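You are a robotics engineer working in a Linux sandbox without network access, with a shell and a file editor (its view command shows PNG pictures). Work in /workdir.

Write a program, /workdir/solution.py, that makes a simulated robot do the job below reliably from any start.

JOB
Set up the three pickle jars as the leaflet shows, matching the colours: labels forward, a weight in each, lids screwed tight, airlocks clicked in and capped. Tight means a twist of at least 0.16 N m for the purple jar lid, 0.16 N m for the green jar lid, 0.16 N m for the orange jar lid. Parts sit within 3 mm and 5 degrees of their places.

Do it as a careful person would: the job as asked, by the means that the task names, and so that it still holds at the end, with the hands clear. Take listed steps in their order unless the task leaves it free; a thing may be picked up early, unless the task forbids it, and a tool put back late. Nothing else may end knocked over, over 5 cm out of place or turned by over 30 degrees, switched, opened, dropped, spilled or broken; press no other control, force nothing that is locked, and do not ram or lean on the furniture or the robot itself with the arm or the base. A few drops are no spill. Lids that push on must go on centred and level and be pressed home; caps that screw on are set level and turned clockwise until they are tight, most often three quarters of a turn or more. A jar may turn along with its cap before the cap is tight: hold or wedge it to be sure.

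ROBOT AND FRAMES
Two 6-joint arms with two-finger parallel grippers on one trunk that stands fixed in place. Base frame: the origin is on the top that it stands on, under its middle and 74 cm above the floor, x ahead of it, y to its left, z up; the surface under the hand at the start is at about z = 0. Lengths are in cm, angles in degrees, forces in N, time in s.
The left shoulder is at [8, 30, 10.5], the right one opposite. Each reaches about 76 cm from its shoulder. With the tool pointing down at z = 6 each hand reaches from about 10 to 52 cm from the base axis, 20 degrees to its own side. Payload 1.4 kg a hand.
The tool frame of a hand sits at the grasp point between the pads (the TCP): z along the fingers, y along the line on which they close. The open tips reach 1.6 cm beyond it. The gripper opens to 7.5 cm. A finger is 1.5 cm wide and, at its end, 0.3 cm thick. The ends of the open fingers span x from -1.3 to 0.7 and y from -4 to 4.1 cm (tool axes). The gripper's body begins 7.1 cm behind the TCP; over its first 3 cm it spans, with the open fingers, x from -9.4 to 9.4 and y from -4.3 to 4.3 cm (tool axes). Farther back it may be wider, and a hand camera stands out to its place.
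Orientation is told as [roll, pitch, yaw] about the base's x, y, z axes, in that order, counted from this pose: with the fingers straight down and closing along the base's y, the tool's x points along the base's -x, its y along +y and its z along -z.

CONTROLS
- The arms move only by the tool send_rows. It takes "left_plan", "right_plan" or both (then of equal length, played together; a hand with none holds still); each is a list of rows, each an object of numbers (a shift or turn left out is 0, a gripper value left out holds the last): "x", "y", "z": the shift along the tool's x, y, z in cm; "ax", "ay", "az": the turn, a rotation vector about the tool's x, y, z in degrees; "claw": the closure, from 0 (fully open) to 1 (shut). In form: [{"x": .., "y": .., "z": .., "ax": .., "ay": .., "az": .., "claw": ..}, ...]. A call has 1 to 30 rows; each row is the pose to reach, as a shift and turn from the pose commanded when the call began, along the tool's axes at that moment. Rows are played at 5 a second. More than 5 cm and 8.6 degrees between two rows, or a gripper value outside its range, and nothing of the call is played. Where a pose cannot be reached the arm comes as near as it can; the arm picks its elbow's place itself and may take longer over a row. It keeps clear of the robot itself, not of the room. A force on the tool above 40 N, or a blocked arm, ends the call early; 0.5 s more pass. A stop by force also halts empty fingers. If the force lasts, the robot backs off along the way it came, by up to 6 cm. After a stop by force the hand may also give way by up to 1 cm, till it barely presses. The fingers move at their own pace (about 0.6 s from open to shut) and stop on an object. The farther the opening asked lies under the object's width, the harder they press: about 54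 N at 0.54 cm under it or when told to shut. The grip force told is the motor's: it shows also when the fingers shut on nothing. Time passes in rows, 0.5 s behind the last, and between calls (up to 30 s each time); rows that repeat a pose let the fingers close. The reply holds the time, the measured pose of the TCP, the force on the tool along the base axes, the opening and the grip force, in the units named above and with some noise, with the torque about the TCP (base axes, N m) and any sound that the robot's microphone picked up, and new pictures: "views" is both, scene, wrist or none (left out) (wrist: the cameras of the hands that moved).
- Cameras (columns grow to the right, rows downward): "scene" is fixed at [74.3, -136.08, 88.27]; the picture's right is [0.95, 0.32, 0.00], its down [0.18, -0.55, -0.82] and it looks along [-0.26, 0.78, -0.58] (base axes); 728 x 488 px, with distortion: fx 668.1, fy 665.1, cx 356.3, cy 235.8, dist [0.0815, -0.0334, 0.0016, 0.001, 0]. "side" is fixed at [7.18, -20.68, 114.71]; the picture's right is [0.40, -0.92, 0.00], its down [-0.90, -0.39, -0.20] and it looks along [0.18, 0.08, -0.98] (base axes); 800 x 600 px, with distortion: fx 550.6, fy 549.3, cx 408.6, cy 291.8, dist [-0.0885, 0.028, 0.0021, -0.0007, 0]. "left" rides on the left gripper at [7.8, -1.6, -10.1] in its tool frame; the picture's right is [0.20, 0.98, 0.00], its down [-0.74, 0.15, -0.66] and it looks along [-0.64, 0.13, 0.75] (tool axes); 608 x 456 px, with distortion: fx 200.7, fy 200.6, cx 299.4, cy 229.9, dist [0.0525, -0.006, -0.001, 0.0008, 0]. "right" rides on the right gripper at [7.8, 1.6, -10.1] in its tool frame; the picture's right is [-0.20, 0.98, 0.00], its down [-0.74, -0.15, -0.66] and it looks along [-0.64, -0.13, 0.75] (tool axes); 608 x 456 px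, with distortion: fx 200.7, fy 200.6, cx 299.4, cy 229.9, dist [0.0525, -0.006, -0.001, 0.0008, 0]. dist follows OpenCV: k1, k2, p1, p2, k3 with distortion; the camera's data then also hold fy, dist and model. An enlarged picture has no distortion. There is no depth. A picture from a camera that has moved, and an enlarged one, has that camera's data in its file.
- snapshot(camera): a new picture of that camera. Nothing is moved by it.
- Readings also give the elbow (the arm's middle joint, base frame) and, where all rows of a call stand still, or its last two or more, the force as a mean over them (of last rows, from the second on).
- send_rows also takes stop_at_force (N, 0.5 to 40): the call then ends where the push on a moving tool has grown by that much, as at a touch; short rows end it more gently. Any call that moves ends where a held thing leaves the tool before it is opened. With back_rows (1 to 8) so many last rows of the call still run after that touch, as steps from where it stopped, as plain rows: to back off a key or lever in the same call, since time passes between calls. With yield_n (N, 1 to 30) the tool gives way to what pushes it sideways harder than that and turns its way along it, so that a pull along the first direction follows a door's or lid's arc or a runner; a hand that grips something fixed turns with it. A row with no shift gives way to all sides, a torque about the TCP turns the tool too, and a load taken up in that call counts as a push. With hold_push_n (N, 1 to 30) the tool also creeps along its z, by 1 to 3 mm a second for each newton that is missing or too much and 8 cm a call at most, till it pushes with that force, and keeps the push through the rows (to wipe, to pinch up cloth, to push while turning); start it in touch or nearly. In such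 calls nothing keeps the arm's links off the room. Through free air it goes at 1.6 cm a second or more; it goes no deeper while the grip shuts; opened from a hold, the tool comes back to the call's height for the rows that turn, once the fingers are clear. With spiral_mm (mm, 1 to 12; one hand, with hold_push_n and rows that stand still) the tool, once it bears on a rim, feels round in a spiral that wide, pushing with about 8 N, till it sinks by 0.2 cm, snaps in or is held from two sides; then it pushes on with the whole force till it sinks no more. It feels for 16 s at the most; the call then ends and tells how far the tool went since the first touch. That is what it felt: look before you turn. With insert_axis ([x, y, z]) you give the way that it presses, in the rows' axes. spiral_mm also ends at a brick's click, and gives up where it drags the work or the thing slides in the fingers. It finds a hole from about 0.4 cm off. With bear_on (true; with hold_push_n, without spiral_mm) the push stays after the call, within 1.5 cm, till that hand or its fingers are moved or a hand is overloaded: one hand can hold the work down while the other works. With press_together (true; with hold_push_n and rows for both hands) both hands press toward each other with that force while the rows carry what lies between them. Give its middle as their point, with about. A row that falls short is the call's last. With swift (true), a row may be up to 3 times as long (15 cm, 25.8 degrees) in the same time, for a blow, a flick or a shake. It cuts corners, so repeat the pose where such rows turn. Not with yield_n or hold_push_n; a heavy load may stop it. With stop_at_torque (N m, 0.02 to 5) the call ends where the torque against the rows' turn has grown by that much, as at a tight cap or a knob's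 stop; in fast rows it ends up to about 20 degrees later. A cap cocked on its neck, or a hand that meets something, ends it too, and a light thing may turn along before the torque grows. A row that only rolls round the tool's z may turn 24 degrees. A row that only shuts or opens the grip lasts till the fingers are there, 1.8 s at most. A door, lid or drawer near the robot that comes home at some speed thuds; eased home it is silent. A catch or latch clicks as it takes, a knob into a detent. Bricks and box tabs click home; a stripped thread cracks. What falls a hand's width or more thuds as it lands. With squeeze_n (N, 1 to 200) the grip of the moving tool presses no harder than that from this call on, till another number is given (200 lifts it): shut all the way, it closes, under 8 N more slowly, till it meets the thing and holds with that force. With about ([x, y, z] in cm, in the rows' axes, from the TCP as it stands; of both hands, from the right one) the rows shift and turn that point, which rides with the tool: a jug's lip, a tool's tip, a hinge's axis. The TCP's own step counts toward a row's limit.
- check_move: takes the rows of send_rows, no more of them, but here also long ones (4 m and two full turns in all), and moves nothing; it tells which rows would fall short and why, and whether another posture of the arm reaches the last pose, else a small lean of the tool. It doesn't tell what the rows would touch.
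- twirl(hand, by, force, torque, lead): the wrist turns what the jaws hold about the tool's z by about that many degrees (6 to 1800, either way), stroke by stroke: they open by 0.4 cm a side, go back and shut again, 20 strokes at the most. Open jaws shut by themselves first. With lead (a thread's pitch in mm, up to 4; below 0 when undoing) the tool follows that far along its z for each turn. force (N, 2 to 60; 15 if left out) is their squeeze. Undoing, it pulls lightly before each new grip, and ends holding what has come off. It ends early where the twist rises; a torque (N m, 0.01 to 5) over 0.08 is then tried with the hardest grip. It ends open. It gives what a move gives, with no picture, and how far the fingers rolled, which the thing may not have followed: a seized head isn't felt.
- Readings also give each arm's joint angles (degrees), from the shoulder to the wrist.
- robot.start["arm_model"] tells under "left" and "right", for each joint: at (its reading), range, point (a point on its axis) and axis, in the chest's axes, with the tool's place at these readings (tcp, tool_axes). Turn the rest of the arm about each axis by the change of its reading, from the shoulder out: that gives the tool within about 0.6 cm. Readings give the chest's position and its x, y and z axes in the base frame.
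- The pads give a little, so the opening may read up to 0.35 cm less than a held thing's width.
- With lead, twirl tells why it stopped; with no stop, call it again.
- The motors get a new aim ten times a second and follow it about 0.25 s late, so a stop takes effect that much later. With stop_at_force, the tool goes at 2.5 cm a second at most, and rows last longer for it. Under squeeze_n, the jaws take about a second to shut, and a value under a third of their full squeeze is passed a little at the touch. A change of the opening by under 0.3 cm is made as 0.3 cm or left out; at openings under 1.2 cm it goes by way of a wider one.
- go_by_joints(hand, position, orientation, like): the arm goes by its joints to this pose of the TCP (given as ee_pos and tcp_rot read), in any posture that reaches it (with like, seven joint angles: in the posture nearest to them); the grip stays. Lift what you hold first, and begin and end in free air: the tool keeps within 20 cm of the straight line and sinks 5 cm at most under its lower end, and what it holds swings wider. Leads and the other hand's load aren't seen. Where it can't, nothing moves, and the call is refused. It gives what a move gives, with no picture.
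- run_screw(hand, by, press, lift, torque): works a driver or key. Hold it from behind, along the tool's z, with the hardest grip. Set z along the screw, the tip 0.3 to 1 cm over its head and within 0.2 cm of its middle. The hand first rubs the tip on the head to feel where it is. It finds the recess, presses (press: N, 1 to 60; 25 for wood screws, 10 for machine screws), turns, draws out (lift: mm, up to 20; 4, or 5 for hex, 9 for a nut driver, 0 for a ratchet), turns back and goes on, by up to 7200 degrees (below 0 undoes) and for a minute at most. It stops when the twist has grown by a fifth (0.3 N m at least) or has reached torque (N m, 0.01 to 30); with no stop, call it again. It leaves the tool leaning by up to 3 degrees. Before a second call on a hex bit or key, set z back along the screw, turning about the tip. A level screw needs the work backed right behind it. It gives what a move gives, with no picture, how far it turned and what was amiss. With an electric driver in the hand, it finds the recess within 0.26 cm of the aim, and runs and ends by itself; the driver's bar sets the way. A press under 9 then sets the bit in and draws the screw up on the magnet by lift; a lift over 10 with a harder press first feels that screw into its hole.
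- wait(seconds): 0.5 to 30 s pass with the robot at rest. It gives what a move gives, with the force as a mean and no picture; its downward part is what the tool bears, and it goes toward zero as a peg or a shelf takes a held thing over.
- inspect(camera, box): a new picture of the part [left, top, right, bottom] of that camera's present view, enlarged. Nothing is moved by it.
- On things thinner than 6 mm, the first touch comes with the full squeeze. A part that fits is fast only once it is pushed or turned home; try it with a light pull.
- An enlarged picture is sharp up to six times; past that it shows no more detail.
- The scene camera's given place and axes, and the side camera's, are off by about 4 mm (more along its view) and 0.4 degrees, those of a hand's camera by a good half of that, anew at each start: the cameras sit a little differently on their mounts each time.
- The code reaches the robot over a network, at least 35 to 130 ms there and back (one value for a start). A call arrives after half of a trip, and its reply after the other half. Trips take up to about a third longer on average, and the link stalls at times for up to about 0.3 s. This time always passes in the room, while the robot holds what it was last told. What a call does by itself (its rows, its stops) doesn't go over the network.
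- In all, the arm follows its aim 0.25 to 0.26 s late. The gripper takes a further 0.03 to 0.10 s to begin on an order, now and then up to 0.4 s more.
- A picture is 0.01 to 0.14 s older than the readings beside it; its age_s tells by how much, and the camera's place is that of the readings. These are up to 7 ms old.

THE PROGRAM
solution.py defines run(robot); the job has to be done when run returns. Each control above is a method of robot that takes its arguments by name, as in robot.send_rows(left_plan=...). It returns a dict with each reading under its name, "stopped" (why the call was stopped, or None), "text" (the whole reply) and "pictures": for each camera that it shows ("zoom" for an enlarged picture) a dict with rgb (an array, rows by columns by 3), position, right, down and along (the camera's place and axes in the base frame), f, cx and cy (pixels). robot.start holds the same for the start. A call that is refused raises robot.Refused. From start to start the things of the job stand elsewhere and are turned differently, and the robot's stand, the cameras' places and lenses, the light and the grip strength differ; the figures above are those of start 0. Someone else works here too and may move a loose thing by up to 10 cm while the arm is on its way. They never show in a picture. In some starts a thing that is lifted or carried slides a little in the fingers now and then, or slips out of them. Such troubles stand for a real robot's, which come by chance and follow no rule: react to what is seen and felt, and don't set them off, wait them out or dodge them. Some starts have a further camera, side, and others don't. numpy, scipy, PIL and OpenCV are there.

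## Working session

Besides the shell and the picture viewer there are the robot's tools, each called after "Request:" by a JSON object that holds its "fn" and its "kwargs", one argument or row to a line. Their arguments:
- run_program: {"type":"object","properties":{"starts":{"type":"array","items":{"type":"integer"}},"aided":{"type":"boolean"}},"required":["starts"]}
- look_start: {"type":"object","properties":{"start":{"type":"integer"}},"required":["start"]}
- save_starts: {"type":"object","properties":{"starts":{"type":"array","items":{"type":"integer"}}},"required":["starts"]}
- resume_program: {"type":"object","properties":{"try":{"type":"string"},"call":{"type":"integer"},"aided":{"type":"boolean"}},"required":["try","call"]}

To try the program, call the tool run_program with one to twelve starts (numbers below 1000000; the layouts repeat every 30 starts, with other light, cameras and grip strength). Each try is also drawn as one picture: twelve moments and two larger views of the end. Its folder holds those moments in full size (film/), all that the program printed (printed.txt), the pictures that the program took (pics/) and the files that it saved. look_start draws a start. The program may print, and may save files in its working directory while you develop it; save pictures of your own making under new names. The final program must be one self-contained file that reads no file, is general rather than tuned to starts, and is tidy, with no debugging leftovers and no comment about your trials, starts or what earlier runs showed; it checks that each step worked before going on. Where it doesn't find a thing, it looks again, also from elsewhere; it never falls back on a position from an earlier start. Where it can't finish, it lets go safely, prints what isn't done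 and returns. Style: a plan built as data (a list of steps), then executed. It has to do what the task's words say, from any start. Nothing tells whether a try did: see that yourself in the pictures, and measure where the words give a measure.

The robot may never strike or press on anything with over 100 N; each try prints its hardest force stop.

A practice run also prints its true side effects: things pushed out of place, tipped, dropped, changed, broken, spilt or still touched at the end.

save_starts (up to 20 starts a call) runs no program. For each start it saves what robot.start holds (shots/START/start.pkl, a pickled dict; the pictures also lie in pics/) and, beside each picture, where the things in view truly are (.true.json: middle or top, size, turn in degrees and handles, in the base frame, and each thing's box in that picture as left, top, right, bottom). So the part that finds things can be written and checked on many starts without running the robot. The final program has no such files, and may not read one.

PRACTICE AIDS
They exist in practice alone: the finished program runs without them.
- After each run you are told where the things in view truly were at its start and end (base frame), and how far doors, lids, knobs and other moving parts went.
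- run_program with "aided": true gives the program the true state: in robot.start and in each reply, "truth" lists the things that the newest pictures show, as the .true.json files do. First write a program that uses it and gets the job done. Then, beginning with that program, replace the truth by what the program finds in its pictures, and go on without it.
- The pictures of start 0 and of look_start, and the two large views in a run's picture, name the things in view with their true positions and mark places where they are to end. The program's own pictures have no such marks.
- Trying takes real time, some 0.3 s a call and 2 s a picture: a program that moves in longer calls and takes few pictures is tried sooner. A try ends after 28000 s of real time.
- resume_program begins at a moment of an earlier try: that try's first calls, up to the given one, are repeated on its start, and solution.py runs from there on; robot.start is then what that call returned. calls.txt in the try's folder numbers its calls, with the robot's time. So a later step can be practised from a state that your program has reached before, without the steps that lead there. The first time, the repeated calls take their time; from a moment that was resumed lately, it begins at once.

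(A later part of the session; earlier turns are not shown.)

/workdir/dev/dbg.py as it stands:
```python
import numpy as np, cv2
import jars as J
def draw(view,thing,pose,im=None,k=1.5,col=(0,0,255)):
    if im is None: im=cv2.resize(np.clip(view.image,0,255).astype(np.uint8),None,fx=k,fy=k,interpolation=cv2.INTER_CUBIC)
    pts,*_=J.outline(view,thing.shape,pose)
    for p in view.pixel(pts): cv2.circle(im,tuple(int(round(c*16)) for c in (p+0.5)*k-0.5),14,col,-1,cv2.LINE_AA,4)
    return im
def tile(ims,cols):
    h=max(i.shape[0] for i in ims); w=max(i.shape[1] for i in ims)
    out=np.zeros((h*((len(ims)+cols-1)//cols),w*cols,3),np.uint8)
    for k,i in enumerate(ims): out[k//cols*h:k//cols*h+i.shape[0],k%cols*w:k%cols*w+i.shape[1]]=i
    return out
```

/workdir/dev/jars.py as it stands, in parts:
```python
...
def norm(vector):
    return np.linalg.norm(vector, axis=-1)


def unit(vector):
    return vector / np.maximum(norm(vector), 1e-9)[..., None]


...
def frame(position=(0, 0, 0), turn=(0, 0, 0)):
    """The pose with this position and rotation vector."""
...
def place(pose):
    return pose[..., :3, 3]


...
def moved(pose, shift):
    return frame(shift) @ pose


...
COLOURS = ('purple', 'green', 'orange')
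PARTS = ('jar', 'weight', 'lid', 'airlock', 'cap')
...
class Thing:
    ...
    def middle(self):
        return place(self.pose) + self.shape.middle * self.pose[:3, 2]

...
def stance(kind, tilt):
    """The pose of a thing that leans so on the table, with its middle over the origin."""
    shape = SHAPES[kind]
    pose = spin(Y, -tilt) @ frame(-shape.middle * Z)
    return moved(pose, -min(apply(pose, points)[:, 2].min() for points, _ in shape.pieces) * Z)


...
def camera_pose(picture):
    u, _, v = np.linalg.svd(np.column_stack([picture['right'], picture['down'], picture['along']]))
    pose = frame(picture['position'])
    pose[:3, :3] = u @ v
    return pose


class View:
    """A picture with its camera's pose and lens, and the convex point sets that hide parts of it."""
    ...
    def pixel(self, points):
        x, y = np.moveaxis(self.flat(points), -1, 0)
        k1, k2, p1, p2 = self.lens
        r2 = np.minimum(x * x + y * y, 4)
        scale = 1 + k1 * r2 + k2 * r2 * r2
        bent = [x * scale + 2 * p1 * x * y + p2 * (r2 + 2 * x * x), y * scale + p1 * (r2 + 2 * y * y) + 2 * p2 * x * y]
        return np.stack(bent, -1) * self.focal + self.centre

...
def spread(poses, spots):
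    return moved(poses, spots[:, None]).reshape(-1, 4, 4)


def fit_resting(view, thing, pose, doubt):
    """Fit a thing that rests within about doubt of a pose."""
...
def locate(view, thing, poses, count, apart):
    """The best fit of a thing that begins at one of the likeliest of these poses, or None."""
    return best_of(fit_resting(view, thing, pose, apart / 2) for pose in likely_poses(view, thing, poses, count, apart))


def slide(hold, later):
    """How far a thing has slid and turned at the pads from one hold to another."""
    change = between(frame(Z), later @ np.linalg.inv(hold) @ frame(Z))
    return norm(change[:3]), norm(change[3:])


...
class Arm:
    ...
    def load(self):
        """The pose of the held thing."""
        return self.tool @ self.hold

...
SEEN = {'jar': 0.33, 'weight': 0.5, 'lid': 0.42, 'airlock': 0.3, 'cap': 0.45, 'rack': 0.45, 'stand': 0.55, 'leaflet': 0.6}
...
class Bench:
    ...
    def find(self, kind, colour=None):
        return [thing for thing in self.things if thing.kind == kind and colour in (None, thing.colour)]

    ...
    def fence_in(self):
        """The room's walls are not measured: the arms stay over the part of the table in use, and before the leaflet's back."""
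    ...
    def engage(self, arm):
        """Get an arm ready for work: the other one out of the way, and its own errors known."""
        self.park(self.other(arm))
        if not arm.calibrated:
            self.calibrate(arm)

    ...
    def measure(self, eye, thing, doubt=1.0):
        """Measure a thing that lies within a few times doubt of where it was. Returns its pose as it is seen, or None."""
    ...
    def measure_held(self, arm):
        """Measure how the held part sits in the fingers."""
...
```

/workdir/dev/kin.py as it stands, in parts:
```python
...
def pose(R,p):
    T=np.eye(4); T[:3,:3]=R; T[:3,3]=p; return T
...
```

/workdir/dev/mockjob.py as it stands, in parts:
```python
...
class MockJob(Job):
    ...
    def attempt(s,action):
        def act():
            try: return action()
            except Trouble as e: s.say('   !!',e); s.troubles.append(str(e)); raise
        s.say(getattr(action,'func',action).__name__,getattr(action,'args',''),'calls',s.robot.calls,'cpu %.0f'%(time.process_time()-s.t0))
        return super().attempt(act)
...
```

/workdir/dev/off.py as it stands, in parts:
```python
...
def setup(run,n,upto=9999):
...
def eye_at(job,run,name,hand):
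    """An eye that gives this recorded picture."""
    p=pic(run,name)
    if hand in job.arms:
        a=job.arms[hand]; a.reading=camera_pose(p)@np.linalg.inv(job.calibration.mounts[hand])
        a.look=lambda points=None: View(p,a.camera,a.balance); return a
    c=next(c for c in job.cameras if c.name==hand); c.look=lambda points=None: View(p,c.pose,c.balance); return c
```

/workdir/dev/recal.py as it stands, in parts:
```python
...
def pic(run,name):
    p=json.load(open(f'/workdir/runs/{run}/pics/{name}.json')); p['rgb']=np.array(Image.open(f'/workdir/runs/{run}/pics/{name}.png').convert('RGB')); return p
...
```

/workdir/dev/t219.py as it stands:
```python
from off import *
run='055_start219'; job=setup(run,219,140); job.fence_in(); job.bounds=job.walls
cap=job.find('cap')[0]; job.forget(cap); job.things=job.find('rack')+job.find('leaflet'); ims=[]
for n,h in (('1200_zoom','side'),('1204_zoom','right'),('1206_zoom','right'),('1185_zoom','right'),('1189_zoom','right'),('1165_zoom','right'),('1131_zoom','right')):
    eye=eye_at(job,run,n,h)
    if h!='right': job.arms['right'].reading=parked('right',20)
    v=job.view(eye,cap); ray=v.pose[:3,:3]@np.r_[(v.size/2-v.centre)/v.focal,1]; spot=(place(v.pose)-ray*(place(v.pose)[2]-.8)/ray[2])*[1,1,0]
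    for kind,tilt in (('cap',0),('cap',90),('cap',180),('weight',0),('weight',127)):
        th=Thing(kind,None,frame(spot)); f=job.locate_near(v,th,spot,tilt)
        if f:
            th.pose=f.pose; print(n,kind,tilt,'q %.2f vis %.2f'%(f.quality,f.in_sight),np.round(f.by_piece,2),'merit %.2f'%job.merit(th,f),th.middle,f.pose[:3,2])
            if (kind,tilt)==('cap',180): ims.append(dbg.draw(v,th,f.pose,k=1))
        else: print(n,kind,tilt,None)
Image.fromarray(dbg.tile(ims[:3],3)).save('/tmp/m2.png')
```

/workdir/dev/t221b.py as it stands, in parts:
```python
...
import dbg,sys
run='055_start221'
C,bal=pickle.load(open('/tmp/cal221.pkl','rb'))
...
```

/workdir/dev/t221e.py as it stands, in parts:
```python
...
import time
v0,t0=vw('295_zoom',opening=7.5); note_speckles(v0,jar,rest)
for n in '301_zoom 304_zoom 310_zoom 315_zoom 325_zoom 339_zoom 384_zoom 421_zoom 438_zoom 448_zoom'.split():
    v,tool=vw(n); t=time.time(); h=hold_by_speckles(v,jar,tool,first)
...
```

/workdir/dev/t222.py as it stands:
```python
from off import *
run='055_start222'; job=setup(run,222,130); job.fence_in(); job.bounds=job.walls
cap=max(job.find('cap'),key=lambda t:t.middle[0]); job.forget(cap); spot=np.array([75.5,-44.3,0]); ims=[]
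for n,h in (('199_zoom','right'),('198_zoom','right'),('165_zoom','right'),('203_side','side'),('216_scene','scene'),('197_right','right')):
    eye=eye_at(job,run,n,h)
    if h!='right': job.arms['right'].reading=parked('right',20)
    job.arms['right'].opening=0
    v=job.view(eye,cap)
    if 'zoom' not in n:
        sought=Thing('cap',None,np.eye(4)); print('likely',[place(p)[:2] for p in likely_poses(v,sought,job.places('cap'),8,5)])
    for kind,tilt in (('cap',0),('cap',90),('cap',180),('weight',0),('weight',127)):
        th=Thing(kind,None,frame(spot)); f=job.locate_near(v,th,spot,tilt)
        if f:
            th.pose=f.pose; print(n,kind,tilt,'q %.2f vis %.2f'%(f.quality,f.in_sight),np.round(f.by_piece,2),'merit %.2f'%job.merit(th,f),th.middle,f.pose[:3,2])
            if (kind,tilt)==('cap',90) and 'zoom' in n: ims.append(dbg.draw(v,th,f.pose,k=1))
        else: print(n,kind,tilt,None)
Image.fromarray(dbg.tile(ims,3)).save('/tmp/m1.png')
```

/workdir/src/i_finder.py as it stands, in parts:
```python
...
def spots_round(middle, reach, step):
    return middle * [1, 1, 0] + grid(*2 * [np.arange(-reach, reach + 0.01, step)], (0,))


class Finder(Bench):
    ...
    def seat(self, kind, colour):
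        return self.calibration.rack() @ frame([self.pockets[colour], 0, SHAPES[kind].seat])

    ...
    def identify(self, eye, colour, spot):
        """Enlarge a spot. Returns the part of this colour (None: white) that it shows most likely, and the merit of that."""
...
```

```bash
cd /workdir/dev; python t222.py 2>&1 | cut -c1-170; python t219.py 2>&1 | grep -v weight | cut -c1-150
```

```text
199_zoom cap 0 q 0.32 vis 1.00 [0.36 0.27 0.  ] merit -0.25 [ 75.94 -44.32   0.71] [0. 0. 1.]
199_zoom cap 90 q 0.68 vis 1.00 [0.92 0.   0.32] merit 0.22 [ 75.91 -43.88   1.63] [ 0.92 -0.38 -0.01]
199_zoom cap 180 q 0.21 vis 1.00 [0.26 0.   0.14] merit -0.41 [ 74.52 -40.2    0.59] [-0.01  0.01 -1.  ]
199_zoom weight 0 q 0.11 vis 1.00 [0.15 0.  ] merit -0.37 [ 72.82 -43.39   1.01] [0. 0. 1.]
199_zoom weight 127 q 0.37 vis 1.00 [0.43 0.23] merit -0.22 [ 76.74 -44.28   1.1 ] [-0.7   0.31 -0.64]
198_zoom cap 0 q 0.42 vis 1.00 [0.49 0.34 0.  ] merit -0.16 [ 76.07 -44.47   0.51] [0. 0. 1.]
198_zoom cap 90 q 0.70 vis 1.00 [0.76 0.   0.63] merit 0.15 [ 75.85 -43.83   1.73] [ 0.91 -0.41 -0.02]
198_zoom cap 180 q 0.36 vis 1.00 [0.46 0.   0.22] merit -0.29 [ 75.89 -44.27   0.71] [ 0.01 -0.01 -1.  ]
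198_zoom weight 0 q 0.19 vis 1.00 [0.22 0.1 ] merit -0.28 [ 72.99 -43.04   0.88] [0. 0. 1.]
198_zoom weight 127 q 0.29 vis 1.00 [0.35 0.12] merit -0.32 [ 72.71 -41.79   1.59] [ 0.4   0.69 -0.6 ]
165_zoom cap 0 q 0.34 vis 0.74 [0.45 0.2  0.  ] merit -0.21 [ 75.1  -44.15   0.89] [-0.  0.  1.]
165_zoom cap 90 q 0.69 vis 0.79 [0.93 0.   0.29] merit 0.23 [ 75.95 -43.86   1.82] [ 0.92 -0.39 -0.02]
165_zoom cap 180 q 0.33 vis 0.76 [0.45 0.   0.14] merit -0.34 [ 75.19 -44.28   0.63] [ 0.06 -0.03 -1.  ]
165_zoom weight 0 q 0.16 vis 0.49 [0.18 0.  ] merit -0.34 [ 71.26 -45.3    1.07] [0. 0. 1.]
165_zoom weight 127 q 0.18 vis 1.00 [0.25 0.02] merit -0.42 [ 72.43 -40.59   1.54] [ 0.4   0.68 -0.61]
likely [array([ 28., -11.]), array([ 5.6, 42.6]), array([ 24. , -16.6]), array([ 29.6, -15.8]), array([  0.8, -35.8]), array([ 38.4, -25.4]), array([-0.8, 37.8]), array([
203_side cap 0 q 0.80 vis 1.00 [0.76 0.85 0.  ] merit 0.28 [ 76.07 -44.6    0.79] [-0. -0.  1.]
203_side cap 90 q 0.65 vis 1.00 [0.77 0.   0.48] merit 0.13 [ 75.76 -44.64   1.88] [ 0.87 -0.49  0.  ]
203_side cap 180 q 0.45 vis 1.00 [0.76 0.   0.  ] merit -0.35 [ 75.99 -44.57   0.8 ] [ 0.  0. -1.]
203_side weight 0 q 0.68 vis 1.00 [0.76 0.48] merit 0.16 [ 76.63 -44.65   0.99] [ 0. -0.  1.]
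203_side weight 127 q 0.74 vis 1.00 [0.91 0.29] merit -0.01 [ 76.13 -44.59   1.37] [-0.57  0.55 -0.61]
likely [array([ 36., -15.]), array([ 40.8, -23.8]), array([  3.2, -16.6]), array([ 33.6, -23. ]), array([ 40., -31.]), array([48. , 36.2]), array([ 25.6, -16.6]), array([
216_scene cap 0 q 0.34 vis 1.00 [0.56 0.06 0.  ] merit -0.34 [ 77.91 -43.98   0.8 ] [0. 0. 1.]
216_scene cap 90 q 0.74 vis 1.00 [0.9 0.  0.5] merit 0.24 [ 75.72 -44.64   1.88] [-0.87  0.5   0.03]
216_scene cap 180 q 0.41 vis 1.00 [0.45 0.   0.34] merit -0.20 [ 77.7  -43.88   0.8 ] [ 0.   -0.02 -1.  ]
216_scene weight 0 q 0.49 vis 1.00 [0.45 0.58] merit 0.11 [ 74.06 -44.7    1.  ] [-0.  0.  1.]
216_scene weight 127 q 0.66 vis 1.00 [0.67 0.62] merit 0.12 [ 75.81 -44.93   1.37] [ 0.57 -0.56 -0.61]
likely [array([ 68., -35.]), array([ 72. , -43.8])]
197_right cap 0 q 0.60 vis 1.00 [0.57 0.62 0.  ] merit 0.07 [ 75.97 -44.48   0.67] [-0.  0.  1.]
197_right cap 90 q 0.72 vis 1.00 [0.74 0.   0.69] merit 0.15 [ 75.82 -43.81   1.76] [ 0.9  -0.43 -0.01]
197_right cap 180 q 0.43 vis 1.00 [0.57 0.   0.24] merit -0.24 [ 75.9  -44.43   0.65] [ 0.01 -0.02 -1.  ]
197_right weight 0 q 0.21 vis 1.00 [0.27 0.06] merit -0.28 [ 72.88 -43.3    0.98] [0. 0. 1.]
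197_right weight 127 q 0.59 vis 1.00 [0.68 0.35] merit -0.05 [ 76.26 -44.2    1.24] [-0.78  0.05 -0.62]
1200_zoom cap 0 q 0.78 vis 1.00 [0.8  0.76 0.  ] merit 0.29 [ 27.51 -32.82   0.84] [ 0. -0.  1.]
1200_zoom cap 90 q 0.31 vis 1.00 [0.31 0.29 0.  ] merit -0.27 [ 28.15 -33.68   1.88] [ 0.54 -0.84 -0.05]
1200_zoom cap 180 q 0.75 vis 1.00 [0.85 0.   0.61] merit 0.10 [ 27.35 -32.6    0.69] [-0.  0. -1.]
1204_zoom cap 0 q 0.71 vis 1.00 [0.92 0.43 0.  ] merit 0.09 [ 26.96 -32.23   0.86] [ 0. -0.  1.]
1204_zoom cap 90 q 0.65 vis 1.00 [0.42 0.95 0.  ] merit -0.05 [ 27.2  -32.33   1.68] [-0.89  0.44  0.15]
1204_zoom cap 180 q 0.84 vis 1.00 [0.9  0.   0.74] merit 0.21 [ 26.96 -32.23   0.77] [ 0.03 -0.02 -1.  ]
1206_zoom cap 0 q 0.68 vis 1.00 [0.89 0.41 0.  ] merit 0.06 [ 26.97 -32.11   0.87] [0. 0. 1.]
1206_zoom cap 90 q 0.62 vis 1.00 [0.37 0.95 0.  ] merit -0.09 [ 27.21 -32.23   1.73] [-0.88  0.46  0.1 ]
1206_zoom cap 180 q 0.77 vis 1.00 [0.87 0.   0.63] merit 0.12 [ 26.99 -32.12   0.76] [ 0.03 -0.02 -1.  ]
1185_zoom cap 0 q 0.80 vis 1.00 [0.9  0.68 0.  ] merit 0.26 [ 27.91 -32.05   0.79] [ 0. -0.  1.]
1185_zoom cap 90 q 0.53 vis 1.00 [0.61 0.43 0.  ] merit -0.01 [ 28.35 -32.2    0.34] [-0.98  0.2   0.01]
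1185_zoom cap 180 q 0.54 vis 1.00 [0.91 0.   0.  ] merit -0.31 [ 27.88 -32.04   0.72] [-0.02  0.   -1.  ]
1189_zoom cap 0 q 0.78 vis 1.00 [0.9  0.62 0.  ] merit 0.22 [ 27.91 -32.17   0.74] [ 0. -0.  1.]
1189_zoom cap 90 q 0.61 vis 1.00 [0.37 0.94 0.  ] merit -0.09 [ 28.16 -32.23   1.62] [-0.95  0.31  0.09]
1189_zoom cap 180 q 0.55 vis 1.00 [0.92 0.   0.  ] merit -0.31 [ 27.88 -32.15   0.68] [ 0.   -0.01 -1.  ]
1165_zoom cap 0 q 0.74 vis 1.00 [0.91 0.51 0.  ] merit 0.15 [12.25  7.98  1.44] [0. 0. 1.]
1165_zoom cap 90 q 0.63 vis 1.00 [0.38 0.95 0.  ] merit -0.08 [12.35  8.25  2.26] [-0.34 -0.94  0.08]
1165_zoom cap 180 q 0.55 vis 1.00 [0.92 0.   0.  ] merit -0.31 [12.24  7.98  1.34] [-0.01  0.02 -1.  ]
1131_zoom cap 0 q 0.81 vis 1.00 [0.9  0.68 0.  ] merit 0.20 [ 26.87 -40.68   0.77] [ 0. -0.  1.]
1131_zoom cap 90 q 0.61 vis 1.00 [0.37 0.93 0.  ] merit -0.09 [ 27.08 -40.82   1.7 ] [-0.79  0.61 -0.06]
1131_zoom cap 180 q 0.55 vis 1.00 [0.92 0.   0.  ] merit -0.31 [ 26.86 -40.66   0.69] [ 0.   -0.02 -1.  ]
```

```bash
cd /workdir/dev; cat > tcav.py <<'EOF'
from off import *
import sys
for run,n,upto in (('055_start219',219,140),('055_start218',218,140)):
    job=setup(run,n,upto); job.fence_in(); job.bounds=job.walls
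    loose=[t for t in job.things if t.kind in('lid','cap')]
    fs=sorted(glob.glob(f'/workdir/runs/{run}/pics/*_zoom.json'),key=lambda f:int(os.path.basename(f).split('_')[0]))
    for f in fs:
        j=json.load(open(f)); p=np.array(j['position'])
        if p[2]>30: continue
        name=os.path.basename(f)[:-5]
        for t in loose:
            if norm(p-t.middle)>19 or unit(t.middle-p)@np.array(j['along'])<0.8: continue
            pc=pic(run,name); v=View(pc,camera_pose(pc),job.arms['right'].balance)
            if norm(v.pixel(t.middle)-v.size/2)>130: continue
            a=locate(v,t,spread(t.pose[None],spots_round(0*Z,3,0.4)),3,0.8)
            if not a or a.quality<SEEN[t.kind]: continue
            b=fit_resting(v,t,moved(stance(t.kind,180),place(a.pose)),0.3)
            print(run[-3:],name,t,'q %.2f'%a.quality,'flipped q %.2f'%b.quality,np.round(b.by_piece,2),flush=True)
EOF
timeout 300 python tcav.py
```

```text
219 628_zoom orange lid q 0.58 flipped q 0.45 [0.78 0.   0.   0.  ]
219 631_zoom orange lid q 0.52 flipped q 0.44 [0.76 0.   0.   0.  ]
219 852_zoom purple lid q 0.48 flipped q 0.53 [0.93 0.   0.   0.  ]
219 854_zoom purple lid q 0.43 flipped q 0.53 [0.92 0.   0.   0.  ]
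219 1129_zoom cap q 0.75 flipped q 0.55 [0.92 0.   0.  ]
219 1131_zoom cap q 0.66 flipped q 0.55 [0.92 0.   0.  ]
008_right True; 010_right True; 013_right True; 015_right True; 017_right True; 020_right True; 022_right True; 024_right True; 031_right True; 106_right True; 108_right True; 116_right True; 117_right True; [  0.     0.     0.     0.     0.     0.     0.     0.     0.     0.     0.     0.     0.     0.     0.     0.     0.     0.    -0.    -0.12   0.41   2.92  -1.49   1.38   0.    -0.01   0.08   0.25   0.25   0.19   0.31
   0.06  -0.05   0.13  -0.08   0.    31.95 -15.28  89.67]
218 593_zoom green lid q 0.56 flipped q 0.53 [0.93 0.   0.   0.  ]
218 595_zoom green lid q 0.51 flipped q 0.51 [0.9 0.  0.  0. ]
218 872_zoom orange lid q 0.73 flipped q 0.53 [0.93 0.   0.   0.  ]
218 875_zoom orange lid q 0.63 flipped q 0.51 [0.89 0.   0.   0.  ]
```

```bash
cd /workdir/dev; cat > t218.py <<'EOF'
from off import *
run='055_start218'; job=setup(run,218,140); job.fence_in(); job.bounds=job.walls
for colour in COLOURS:
    job.things=job.find('rack')+job.find('leaflet'); job.lost=[Thing('airlock',colour,np.eye(4))]
    for n in ('996_zoom','1007_zoom','1039_zoom','1041_zoom'):
        eye=eye_at(job,run,n,'right')
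        th,m=job.identify(eye,colour,np.array([20.7,-41.5,0]))
        print(colour,n,th,'%.2f'%m,None if th is None else (th.middle,th.pose[:3,2]))
EOF
timeout 400 python t218.py; cat mockjob.py
```

```text
purple 996_zoom purple airlock 0.23 (array([ 20.68, -41.93,   3.44]), array([-0.01, -0.01, -1.  ]))
purple 1007_zoom purple airlock 0.01 (array([ 20.72, -41.89,   3.48]), array([ 0.05,  0.07, -1.  ]))
purple 1039_zoom purple airlock 0.23 (array([ 20.62, -41.71,   3.39]), array([-0.01, -0.01, -1.  ]))
purple 1041_zoom purple airlock 0.22 (array([ 20.62, -41.84,   3.37]), array([-0.01, -0.01, -1.  ]))
green 996_zoom green airlock -0.20 (array([ 20.7 , -41.9 ,   4.15]), array([ 0.05,  0.06, -1.  ]))
green 1007_zoom green airlock -0.20 (array([ 20.71, -41.88,   4.09]), array([ 0.04,  0.05, -1.  ]))
green 1039_zoom green airlock -0.23 (array([ 20.71, -41.78,   4.07]), array([-0.08,  0.05, -1.  ]))
green 1041_zoom green airlock -0.25 (array([ 20.59, -41.85,   3.38]), array([ 0.02,  0.  , -1.  ]))
orange 996_zoom orange airlock -0.20 (array([ 20.7 , -41.9 ,   4.15]), array([ 0.05,  0.06, -1.  ]))
orange 1007_zoom orange airlock -0.20 (array([ 20.71, -41.88,   4.09]), array([ 0.04,  0.05, -1.  ]))
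orange 1039_zoom orange airlock -0.23 (array([ 20.71, -41.78,   4.07]), array([-0.08,  0.05, -1.  ]))
orange 1041_zoom orange airlock -0.25 (array([ 20.59, -41.85,   3.38]), array([ 0.02,  0.  , -1.  ]))
import sys,time; sys.path.insert(0,'/workdir/dev')
from harness import *
from jars import *
import mock, common, jars
BIG=pickle.load(open('/workdir/dev/big.pkl','rb'))
YAWS=pickle.load(open('/workdir/dev/yaws.pkl','rb'))
def true_things(i):
    th=[]
    for j in [i]+([i+30] if i<10 else []):
      for t in common.truth(j):
        if (YAWS.get((i,t['name']),t['yaw'])-t['yaw'])%180==90: t=dict(t,yaw=YAWS[i,t['name']])
        x=from_truth(t)
        if x.kind=='leaflet': continue
        if not any(o.kind==x.kind and o.colour==x.colour and norm(o.middle-x.middle)<1 for o in th): th.append(x)
    return th
class MockJob(Job):
    def say(s,*a): print(*a,file=s.out,flush=True)
    def measure(s,arm,thing,doubt=1.0): return thing.pose
    def measure_held(s,arm): return True
    def sight_rack(s,arm): return s.calibration.rack()
    def review(s,*a): pass
    def search(s): pass
    def seek_large(s,*a): return True
    def read_label(s,jar): return 0
    def confirm(s,*a): pass
    def off_centre(s,arm,w): return place(w.pose),None
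    def find_cocked(s,*a): return None
    def neck_offset(s,*a): return None
    def has_shifted(s,colour,limit):
        w=s.fitted('weight',colour); arm=s.arm_for(w.middle); s.engage(arm); out=[]
        for turn in (-50,50):
            s.face(arm,w.middle,7,bearing(w.middle-BASES[arm.hand])+turn,40); out.append(to_local(w.pose,place(arm.camera)).round(0))
        s.say('   under',arm.hand,*out); s.checked=getattr(s,'checked',0)+1
        return s.checked in (4,6,8)
    def sink(s,arm,seat): super().sink(arm,seat); return True
    def pick(s,thing,move):
        s.say('   pick',thing,move.arm.hand,'cost %.1f'%move.cost,'final' if move.final else 'via',thing.middle,'->',place(move.end),'tilts',180-lean(move.tools)); s.picks+=1; s.worst=max(s.worst,move.cost)
        return super().pick(thing,move)
    def drag(s,thing,drag):
        s.say('   drag',thing,drag.arm.hand,'cost %.1f'%drag.cost,thing.middle,drag.gain); s.drags+=1
        return super().drag(thing,drag)
    def clear_for(s,thing,action,blockers):
        s.say('   clear for',thing,[str(b) for b in blockers]); s.clears+=1
        return super().clear_for(thing,action,blockers)
    def stroke(s,arm,lid,point):
        t=super().stroke(arm,lid,point); s.say('   stroke',arm.hand,len(t)*5,'tilt %.0f'%(180-lean(t[0]))); s.short=min(s.short,len(t)*5); return t
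    def attempt(s,action):
        def act():
            try: return action()
            except Trouble as e: s.say('   !!',e); s.troubles.append(str(e)); raise
        s.say(getattr(action,'func',action).__name__,getattr(action,'args',''),'calls',s.robot.calls,'cpu %.0f'%(time.process_time()-s.t0))
        return super().attempt(act)
def grip(arm,thing,squeeze,width=None): arm.set_opening(width or thing.shape.grip_width)
def bear(arm,most): arm.snaps+=1
ofollow=Arm.follow
def follow(arm,tools,**o):
    if 'stop_at_torque' in o:
        arm.k=getattr(arm,'k',0)+1
        if arm.k%4 in(3,0): return 'torque'
    return ofollow(arm,tools,**o)
Arm.squeeze=lambda arm,force: None
Arm.grip=grip; Arm.bear_down=bear; Arm.follow=follow
def setup(i,out=sys.stdout):
    R=mock.Mock(i); B=MockJob(R); B.picks=B.drags=B.clears=B.worst=0; B.short=999; B.out=out; B.troubles=[]; B.t0=time.process_time()
    B.things=true_things(i); d=BIG[i]; cam='scene' if i in(24,) else 'side'
    rack=d[cam].pose; leaf=max((d.get((c,'leaflet')) for c in('side','scene') if d.get((c,'leaflet'))),key=lambda f:f.quality).pose
    if (place(leaf)-place(rack))@rack[:3,1]<0: rack=rack@spin(Z,180)
    B.calibration.state[-3:]=*place(rack)[:2],bearing(rack[:3,0]); B.things+=[Thing('rack',None,B.calibration.rack()),Thing('leaflet',None,leaf)]
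    if not B.find('stand') and d.get((cam,'stand')): B.things.append(Thing('stand',None,d[cam,'stand'].pose))
    B.pockets=dict(zip(COLOURS,POCKETS)); B.homes=[Thing('stand',None,t.pose) for t in B.find('stand')]; B.fence_in(); B.bounds=B.walls; return R,B
def one(i):
    with open(f'/tmp/mock{i}.txt','w') as out:
        try:
            R,B=setup(i,out); miss=B.missing()
            for kind,colour in miss: B.things.append(Thing(kind,colour,resting(Thing(kind,colour,np.eye(4)),np.array([[20.+7*len(B.missing()),-45]]),[0])[0,0]))
            B.engage(B.arms['right'])
            with contextlib.redirect_stdout(out): ok=B.execute(B.plan())
            r=f'{i} {"ok" if ok else "FAIL"} missing {len(miss)} calls {R.calls} rows {R.rows} cpu {time.process_time()-B.t0:.0f} picks {B.picks} drags {B.drags} clears {B.clears} worst {B.worst:.1f} stroke {B.short} left {B.arms["left"].calibrated} {B.troubles[:3]}'
        except Exception as e:
            import traceback; traceback.print_exc(file=out); r=f'{i} EXC {e!r}'
    print(r,flush=True)
if __name__=='__main__':
    from multiprocessing import Pool
    ids=[int(a) for a in sys.argv[1:]] or range(30)
    with Pool(2) as p: list(p.imap_unordered(one,ids))
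```

```bash
cd /workdir/dev; cat > mockupset.py <<'EOF'
from mockjob import *
def scen(a):
    i,kind,tilt,spot,yaw=a
    with open(f'/tmp/mocku{i}_{kind}{tilt}_{yaw}.txt','w') as out:
        try:
            R,B=setup(i,out); B.engage(B.arms['right'])
            MockJob.shows_cavity=lambda *a: False
            # all earlier parts fitted
            for k in PARTS[:PARTS.index(kind)]:
                for t,c in zip(B.find(k),COLOURS):
                    c=t.colour or c; t.pose,t.pocket,t.clicked=B.seat(k,c),c,True
            t=min(B.find(kind),key=lambda t:norm(t.middle[:2]-spot)); 
            for o in B.find(kind):
                if o is not t: B.things.remove(o)
            t.pose=frame([*spot,0],yaw*Z)@stance(kind,tilt)
            with contextlib.redirect_stdout(out):
                r=B.attempt(B.set_upright); r2=B.attempt(functools.partial(B.put_in,kind,t.colour or 'green'))
            print(a,r,r2,'picks',B.picks,'drags',B.drags,B.troubles[:3],flush=True)
        except Exception as e:
            import traceback; traceback.print_exc()
if __name__=='__main__':
    from multiprocessing import Pool
    S=[(8,'airlock',180,(20.7,-41.5),0),(12,'cap',90,(75.9,-44),-20),(12,'cap',90,(75.9,-44),70),(9,'cap',180,(27,-32),0),(9,'lid',180,(27,-36),0),(9,'weight',127,(27,-36),30),(9,'cap',90,(27,-36),30),(9,'lid',90,(27,-36),100)]
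    with Pool(2) as p: list(p.imap_unordered(scen,S))
EOF
OMP_NUM_THREADS=1 timeout 500 python mockupset.py; tail -n 12 /tmp/mocku8_* /tmp/mocku12_* /tmp/mocku9_cap180*
```

```text
(8, 'airlock', 180, (20.7, -41.5), 0) None None picks 2 drags 0 []
(12, 'cap', 90, (75.9, -44), -20) None None picks 2 drags 2 []
(9, 'cap', 180, (27, -32), 0) None None picks 4 drags 0 []
(12, 'cap', 90, (75.9, -44), 70) None None picks 4 drags 2 []
(9, 'lid', 180, (27, -36), 0) None None picks 3 drags 0 []
(9, 'cap', 90, (27, -36), 30) None None picks 2 drags 0 []
(9, 'lid', 90, (27, -36), 100) None None picks 2 drags 0 []
(9, 'weight', 127, (27, -36), 30) None None picks 3 drags 0 []
==> /tmp/mocku8_airlock180_0.txt <==
set_upright  calls 9 cpu 0
put_in ('airlock', 'purple') calls 9 cpu 0
   pick purple airlock right cost 11.8 via [ 20.7  -41.5    3.35] -> [18.32 -6.9   1.48] tilts [42. 48.]
   pick purple airlock right cost 3.7 final [20.   -4.    1.48] -> [32.04 -5.02 11.7 ] tilts [ 8. 82.]

==> /tmp/mocku12_cap90_-20.txt <==
set_upright  calls 9 cpu 1
   drag cap right cost 10.8 [ 75.9  -44.     1.88] [-2.9  -1.58 -0.  ]
   drag cap right cost 9.1 [ 73.   -45.58   1.88] [-2.94 -1.49 -0.  ]
   pick cap right cost 3.4 final [ 70.06 -47.08   1.88] -> [ 36.   -36.21   0.49] tilts [52.01 24.  ]
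put_in ('cap', 'green') calls 33 cpu 6
   pick cap right cost 3.5 final [ 36.   -36.21   0.8 ] -> [ 36.91 -20.2   17.5 ] tilts [20. 20.]

==> /tmp/mocku12_cap90_70.txt <==
set_upright  calls 9 cpu 1
   drag cap right cost 26.6 [ 75.9  -44.     1.88] [-3.13 -1.06 -0.  ]
   clear for cap ['stand']
   pick stand right cost 3.1 final [ 62.2 -37.5   0.9] -> [ 36. -36.   0.] tilts [35. 35.]
   drag cap right cost 6.2 [ 72.77 -45.06   1.88] [-3.3   0.16 -0.  ]
   pick cap right cost 15.8 via [ 69.48 -44.9    1.88] -> [11.2  -4.    1.88] tilts [48. 30.]
   pick cap right cost 1.0 final [12.   -4.    1.88] -> [ 67.79 -32.     0.49] tilts [31. 44.]
put_in ('cap', 'green') calls 59 cpu 42
   pick cap right cost 8.6 final [ 67.79 -32.     0.8 ] -> [ 36.91 -20.2   17.5 ] tilts [40. 40.]

==> /tmp/mocku9_cap180_0.txt <==
set_upright  calls 9 cpu 1
   pick cap right cost 4.1 final [ 27.  -32.    0.8] -> [ 28.   -32.8    1.88] tilts [49. 41.]
   pick cap right cost 4.0 via [ 28.   -32.     1.88] -> [24.4   0.69  1.88] tilts [1. 1.]
   pick cap right cost 0.6 final [24.    0.    1.88] -> [ 28.1  -32.18   0.49] tilts [47. 28.]
put_in ('cap', 'green') calls 42 cpu 32
   pick cap right cost 3.6 final [ 28.1  -32.18   0.8 ] -> [ 39.74 -23.04  17.5 ] tilts [25. 25.]
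```

```bash
cd /workdir/dev; cat build.sh; cat > t221f.py <<'EOF'
from off import *
run='055_start221'; job=setup(run,221,140); job.fence_in(); job.bounds=job.walls
jar=job.find('jar','purple')[0]; jar.pose=frame([24.41,4.75,0],59*Z)
arm=eye_at(job,run,'295_zoom','right'); arm.opening=7.5
seen=job.measure(arm,jar,0.5); print(place(seen),jar.labels)
arm=eye_at(job,run,'301_zoom','right'); arm.opening=5.5
hold=np.linalg.inv(arm.tool)@moved(seen,3*Z); hold[1,3]-=place(hold@frame(4.8*Z))[1]
arm.held=jar; arm.hold=arm.first_hold=hold
for n in '301_zoom 304_zoom 310_zoom 448_zoom'.split():
    eye_at(job,run,n,'right'); job.measure_held(arm); print(n,slide(arm.first_hold,arm.hold),place(arm.load))
EOF
python t221f.py; diff jars.py final_055.py | wc -l; python -m pyflakes jars.py 2>/dev/null | head; awk 'length>140' jars.py | wc -l
cp jars.py ../solution.py; cp jars.py final_056.py; rm -rf ../src_056; cp -r ../src ../src_056
```

```text
#!/bin/bash
cd /workdir/src; python3 - <<'P'
import glob
open('/workdir/dev/jars.py','w').write('\n\n\n'.join(open(f).read().strip('\n') for f in sorted(glob.glob('[a-z]_*.py')))+'\n')
P
[24.42  4.75  0.01] [ 0.    0.    0.   -0.58]
301_zoom (np.float64(0.6853466276272171), np.float64(1.2000000000000035)) [23.93  4.56  3.47]
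304_zoom (np.float64(0.7203471385380804), np.float64(0.6000000000000052)) [54.34 -1.32  4.63]
310_zoom (np.float64(0.7203471385380804), np.float64(0.6000000000000052)) [54.47 -1.47  3.57]
448_zoom (np.float64(0.5976621118993573), np.float64(2.1999999999999953)) [54.51 -1.86  3.56]
151
0
```

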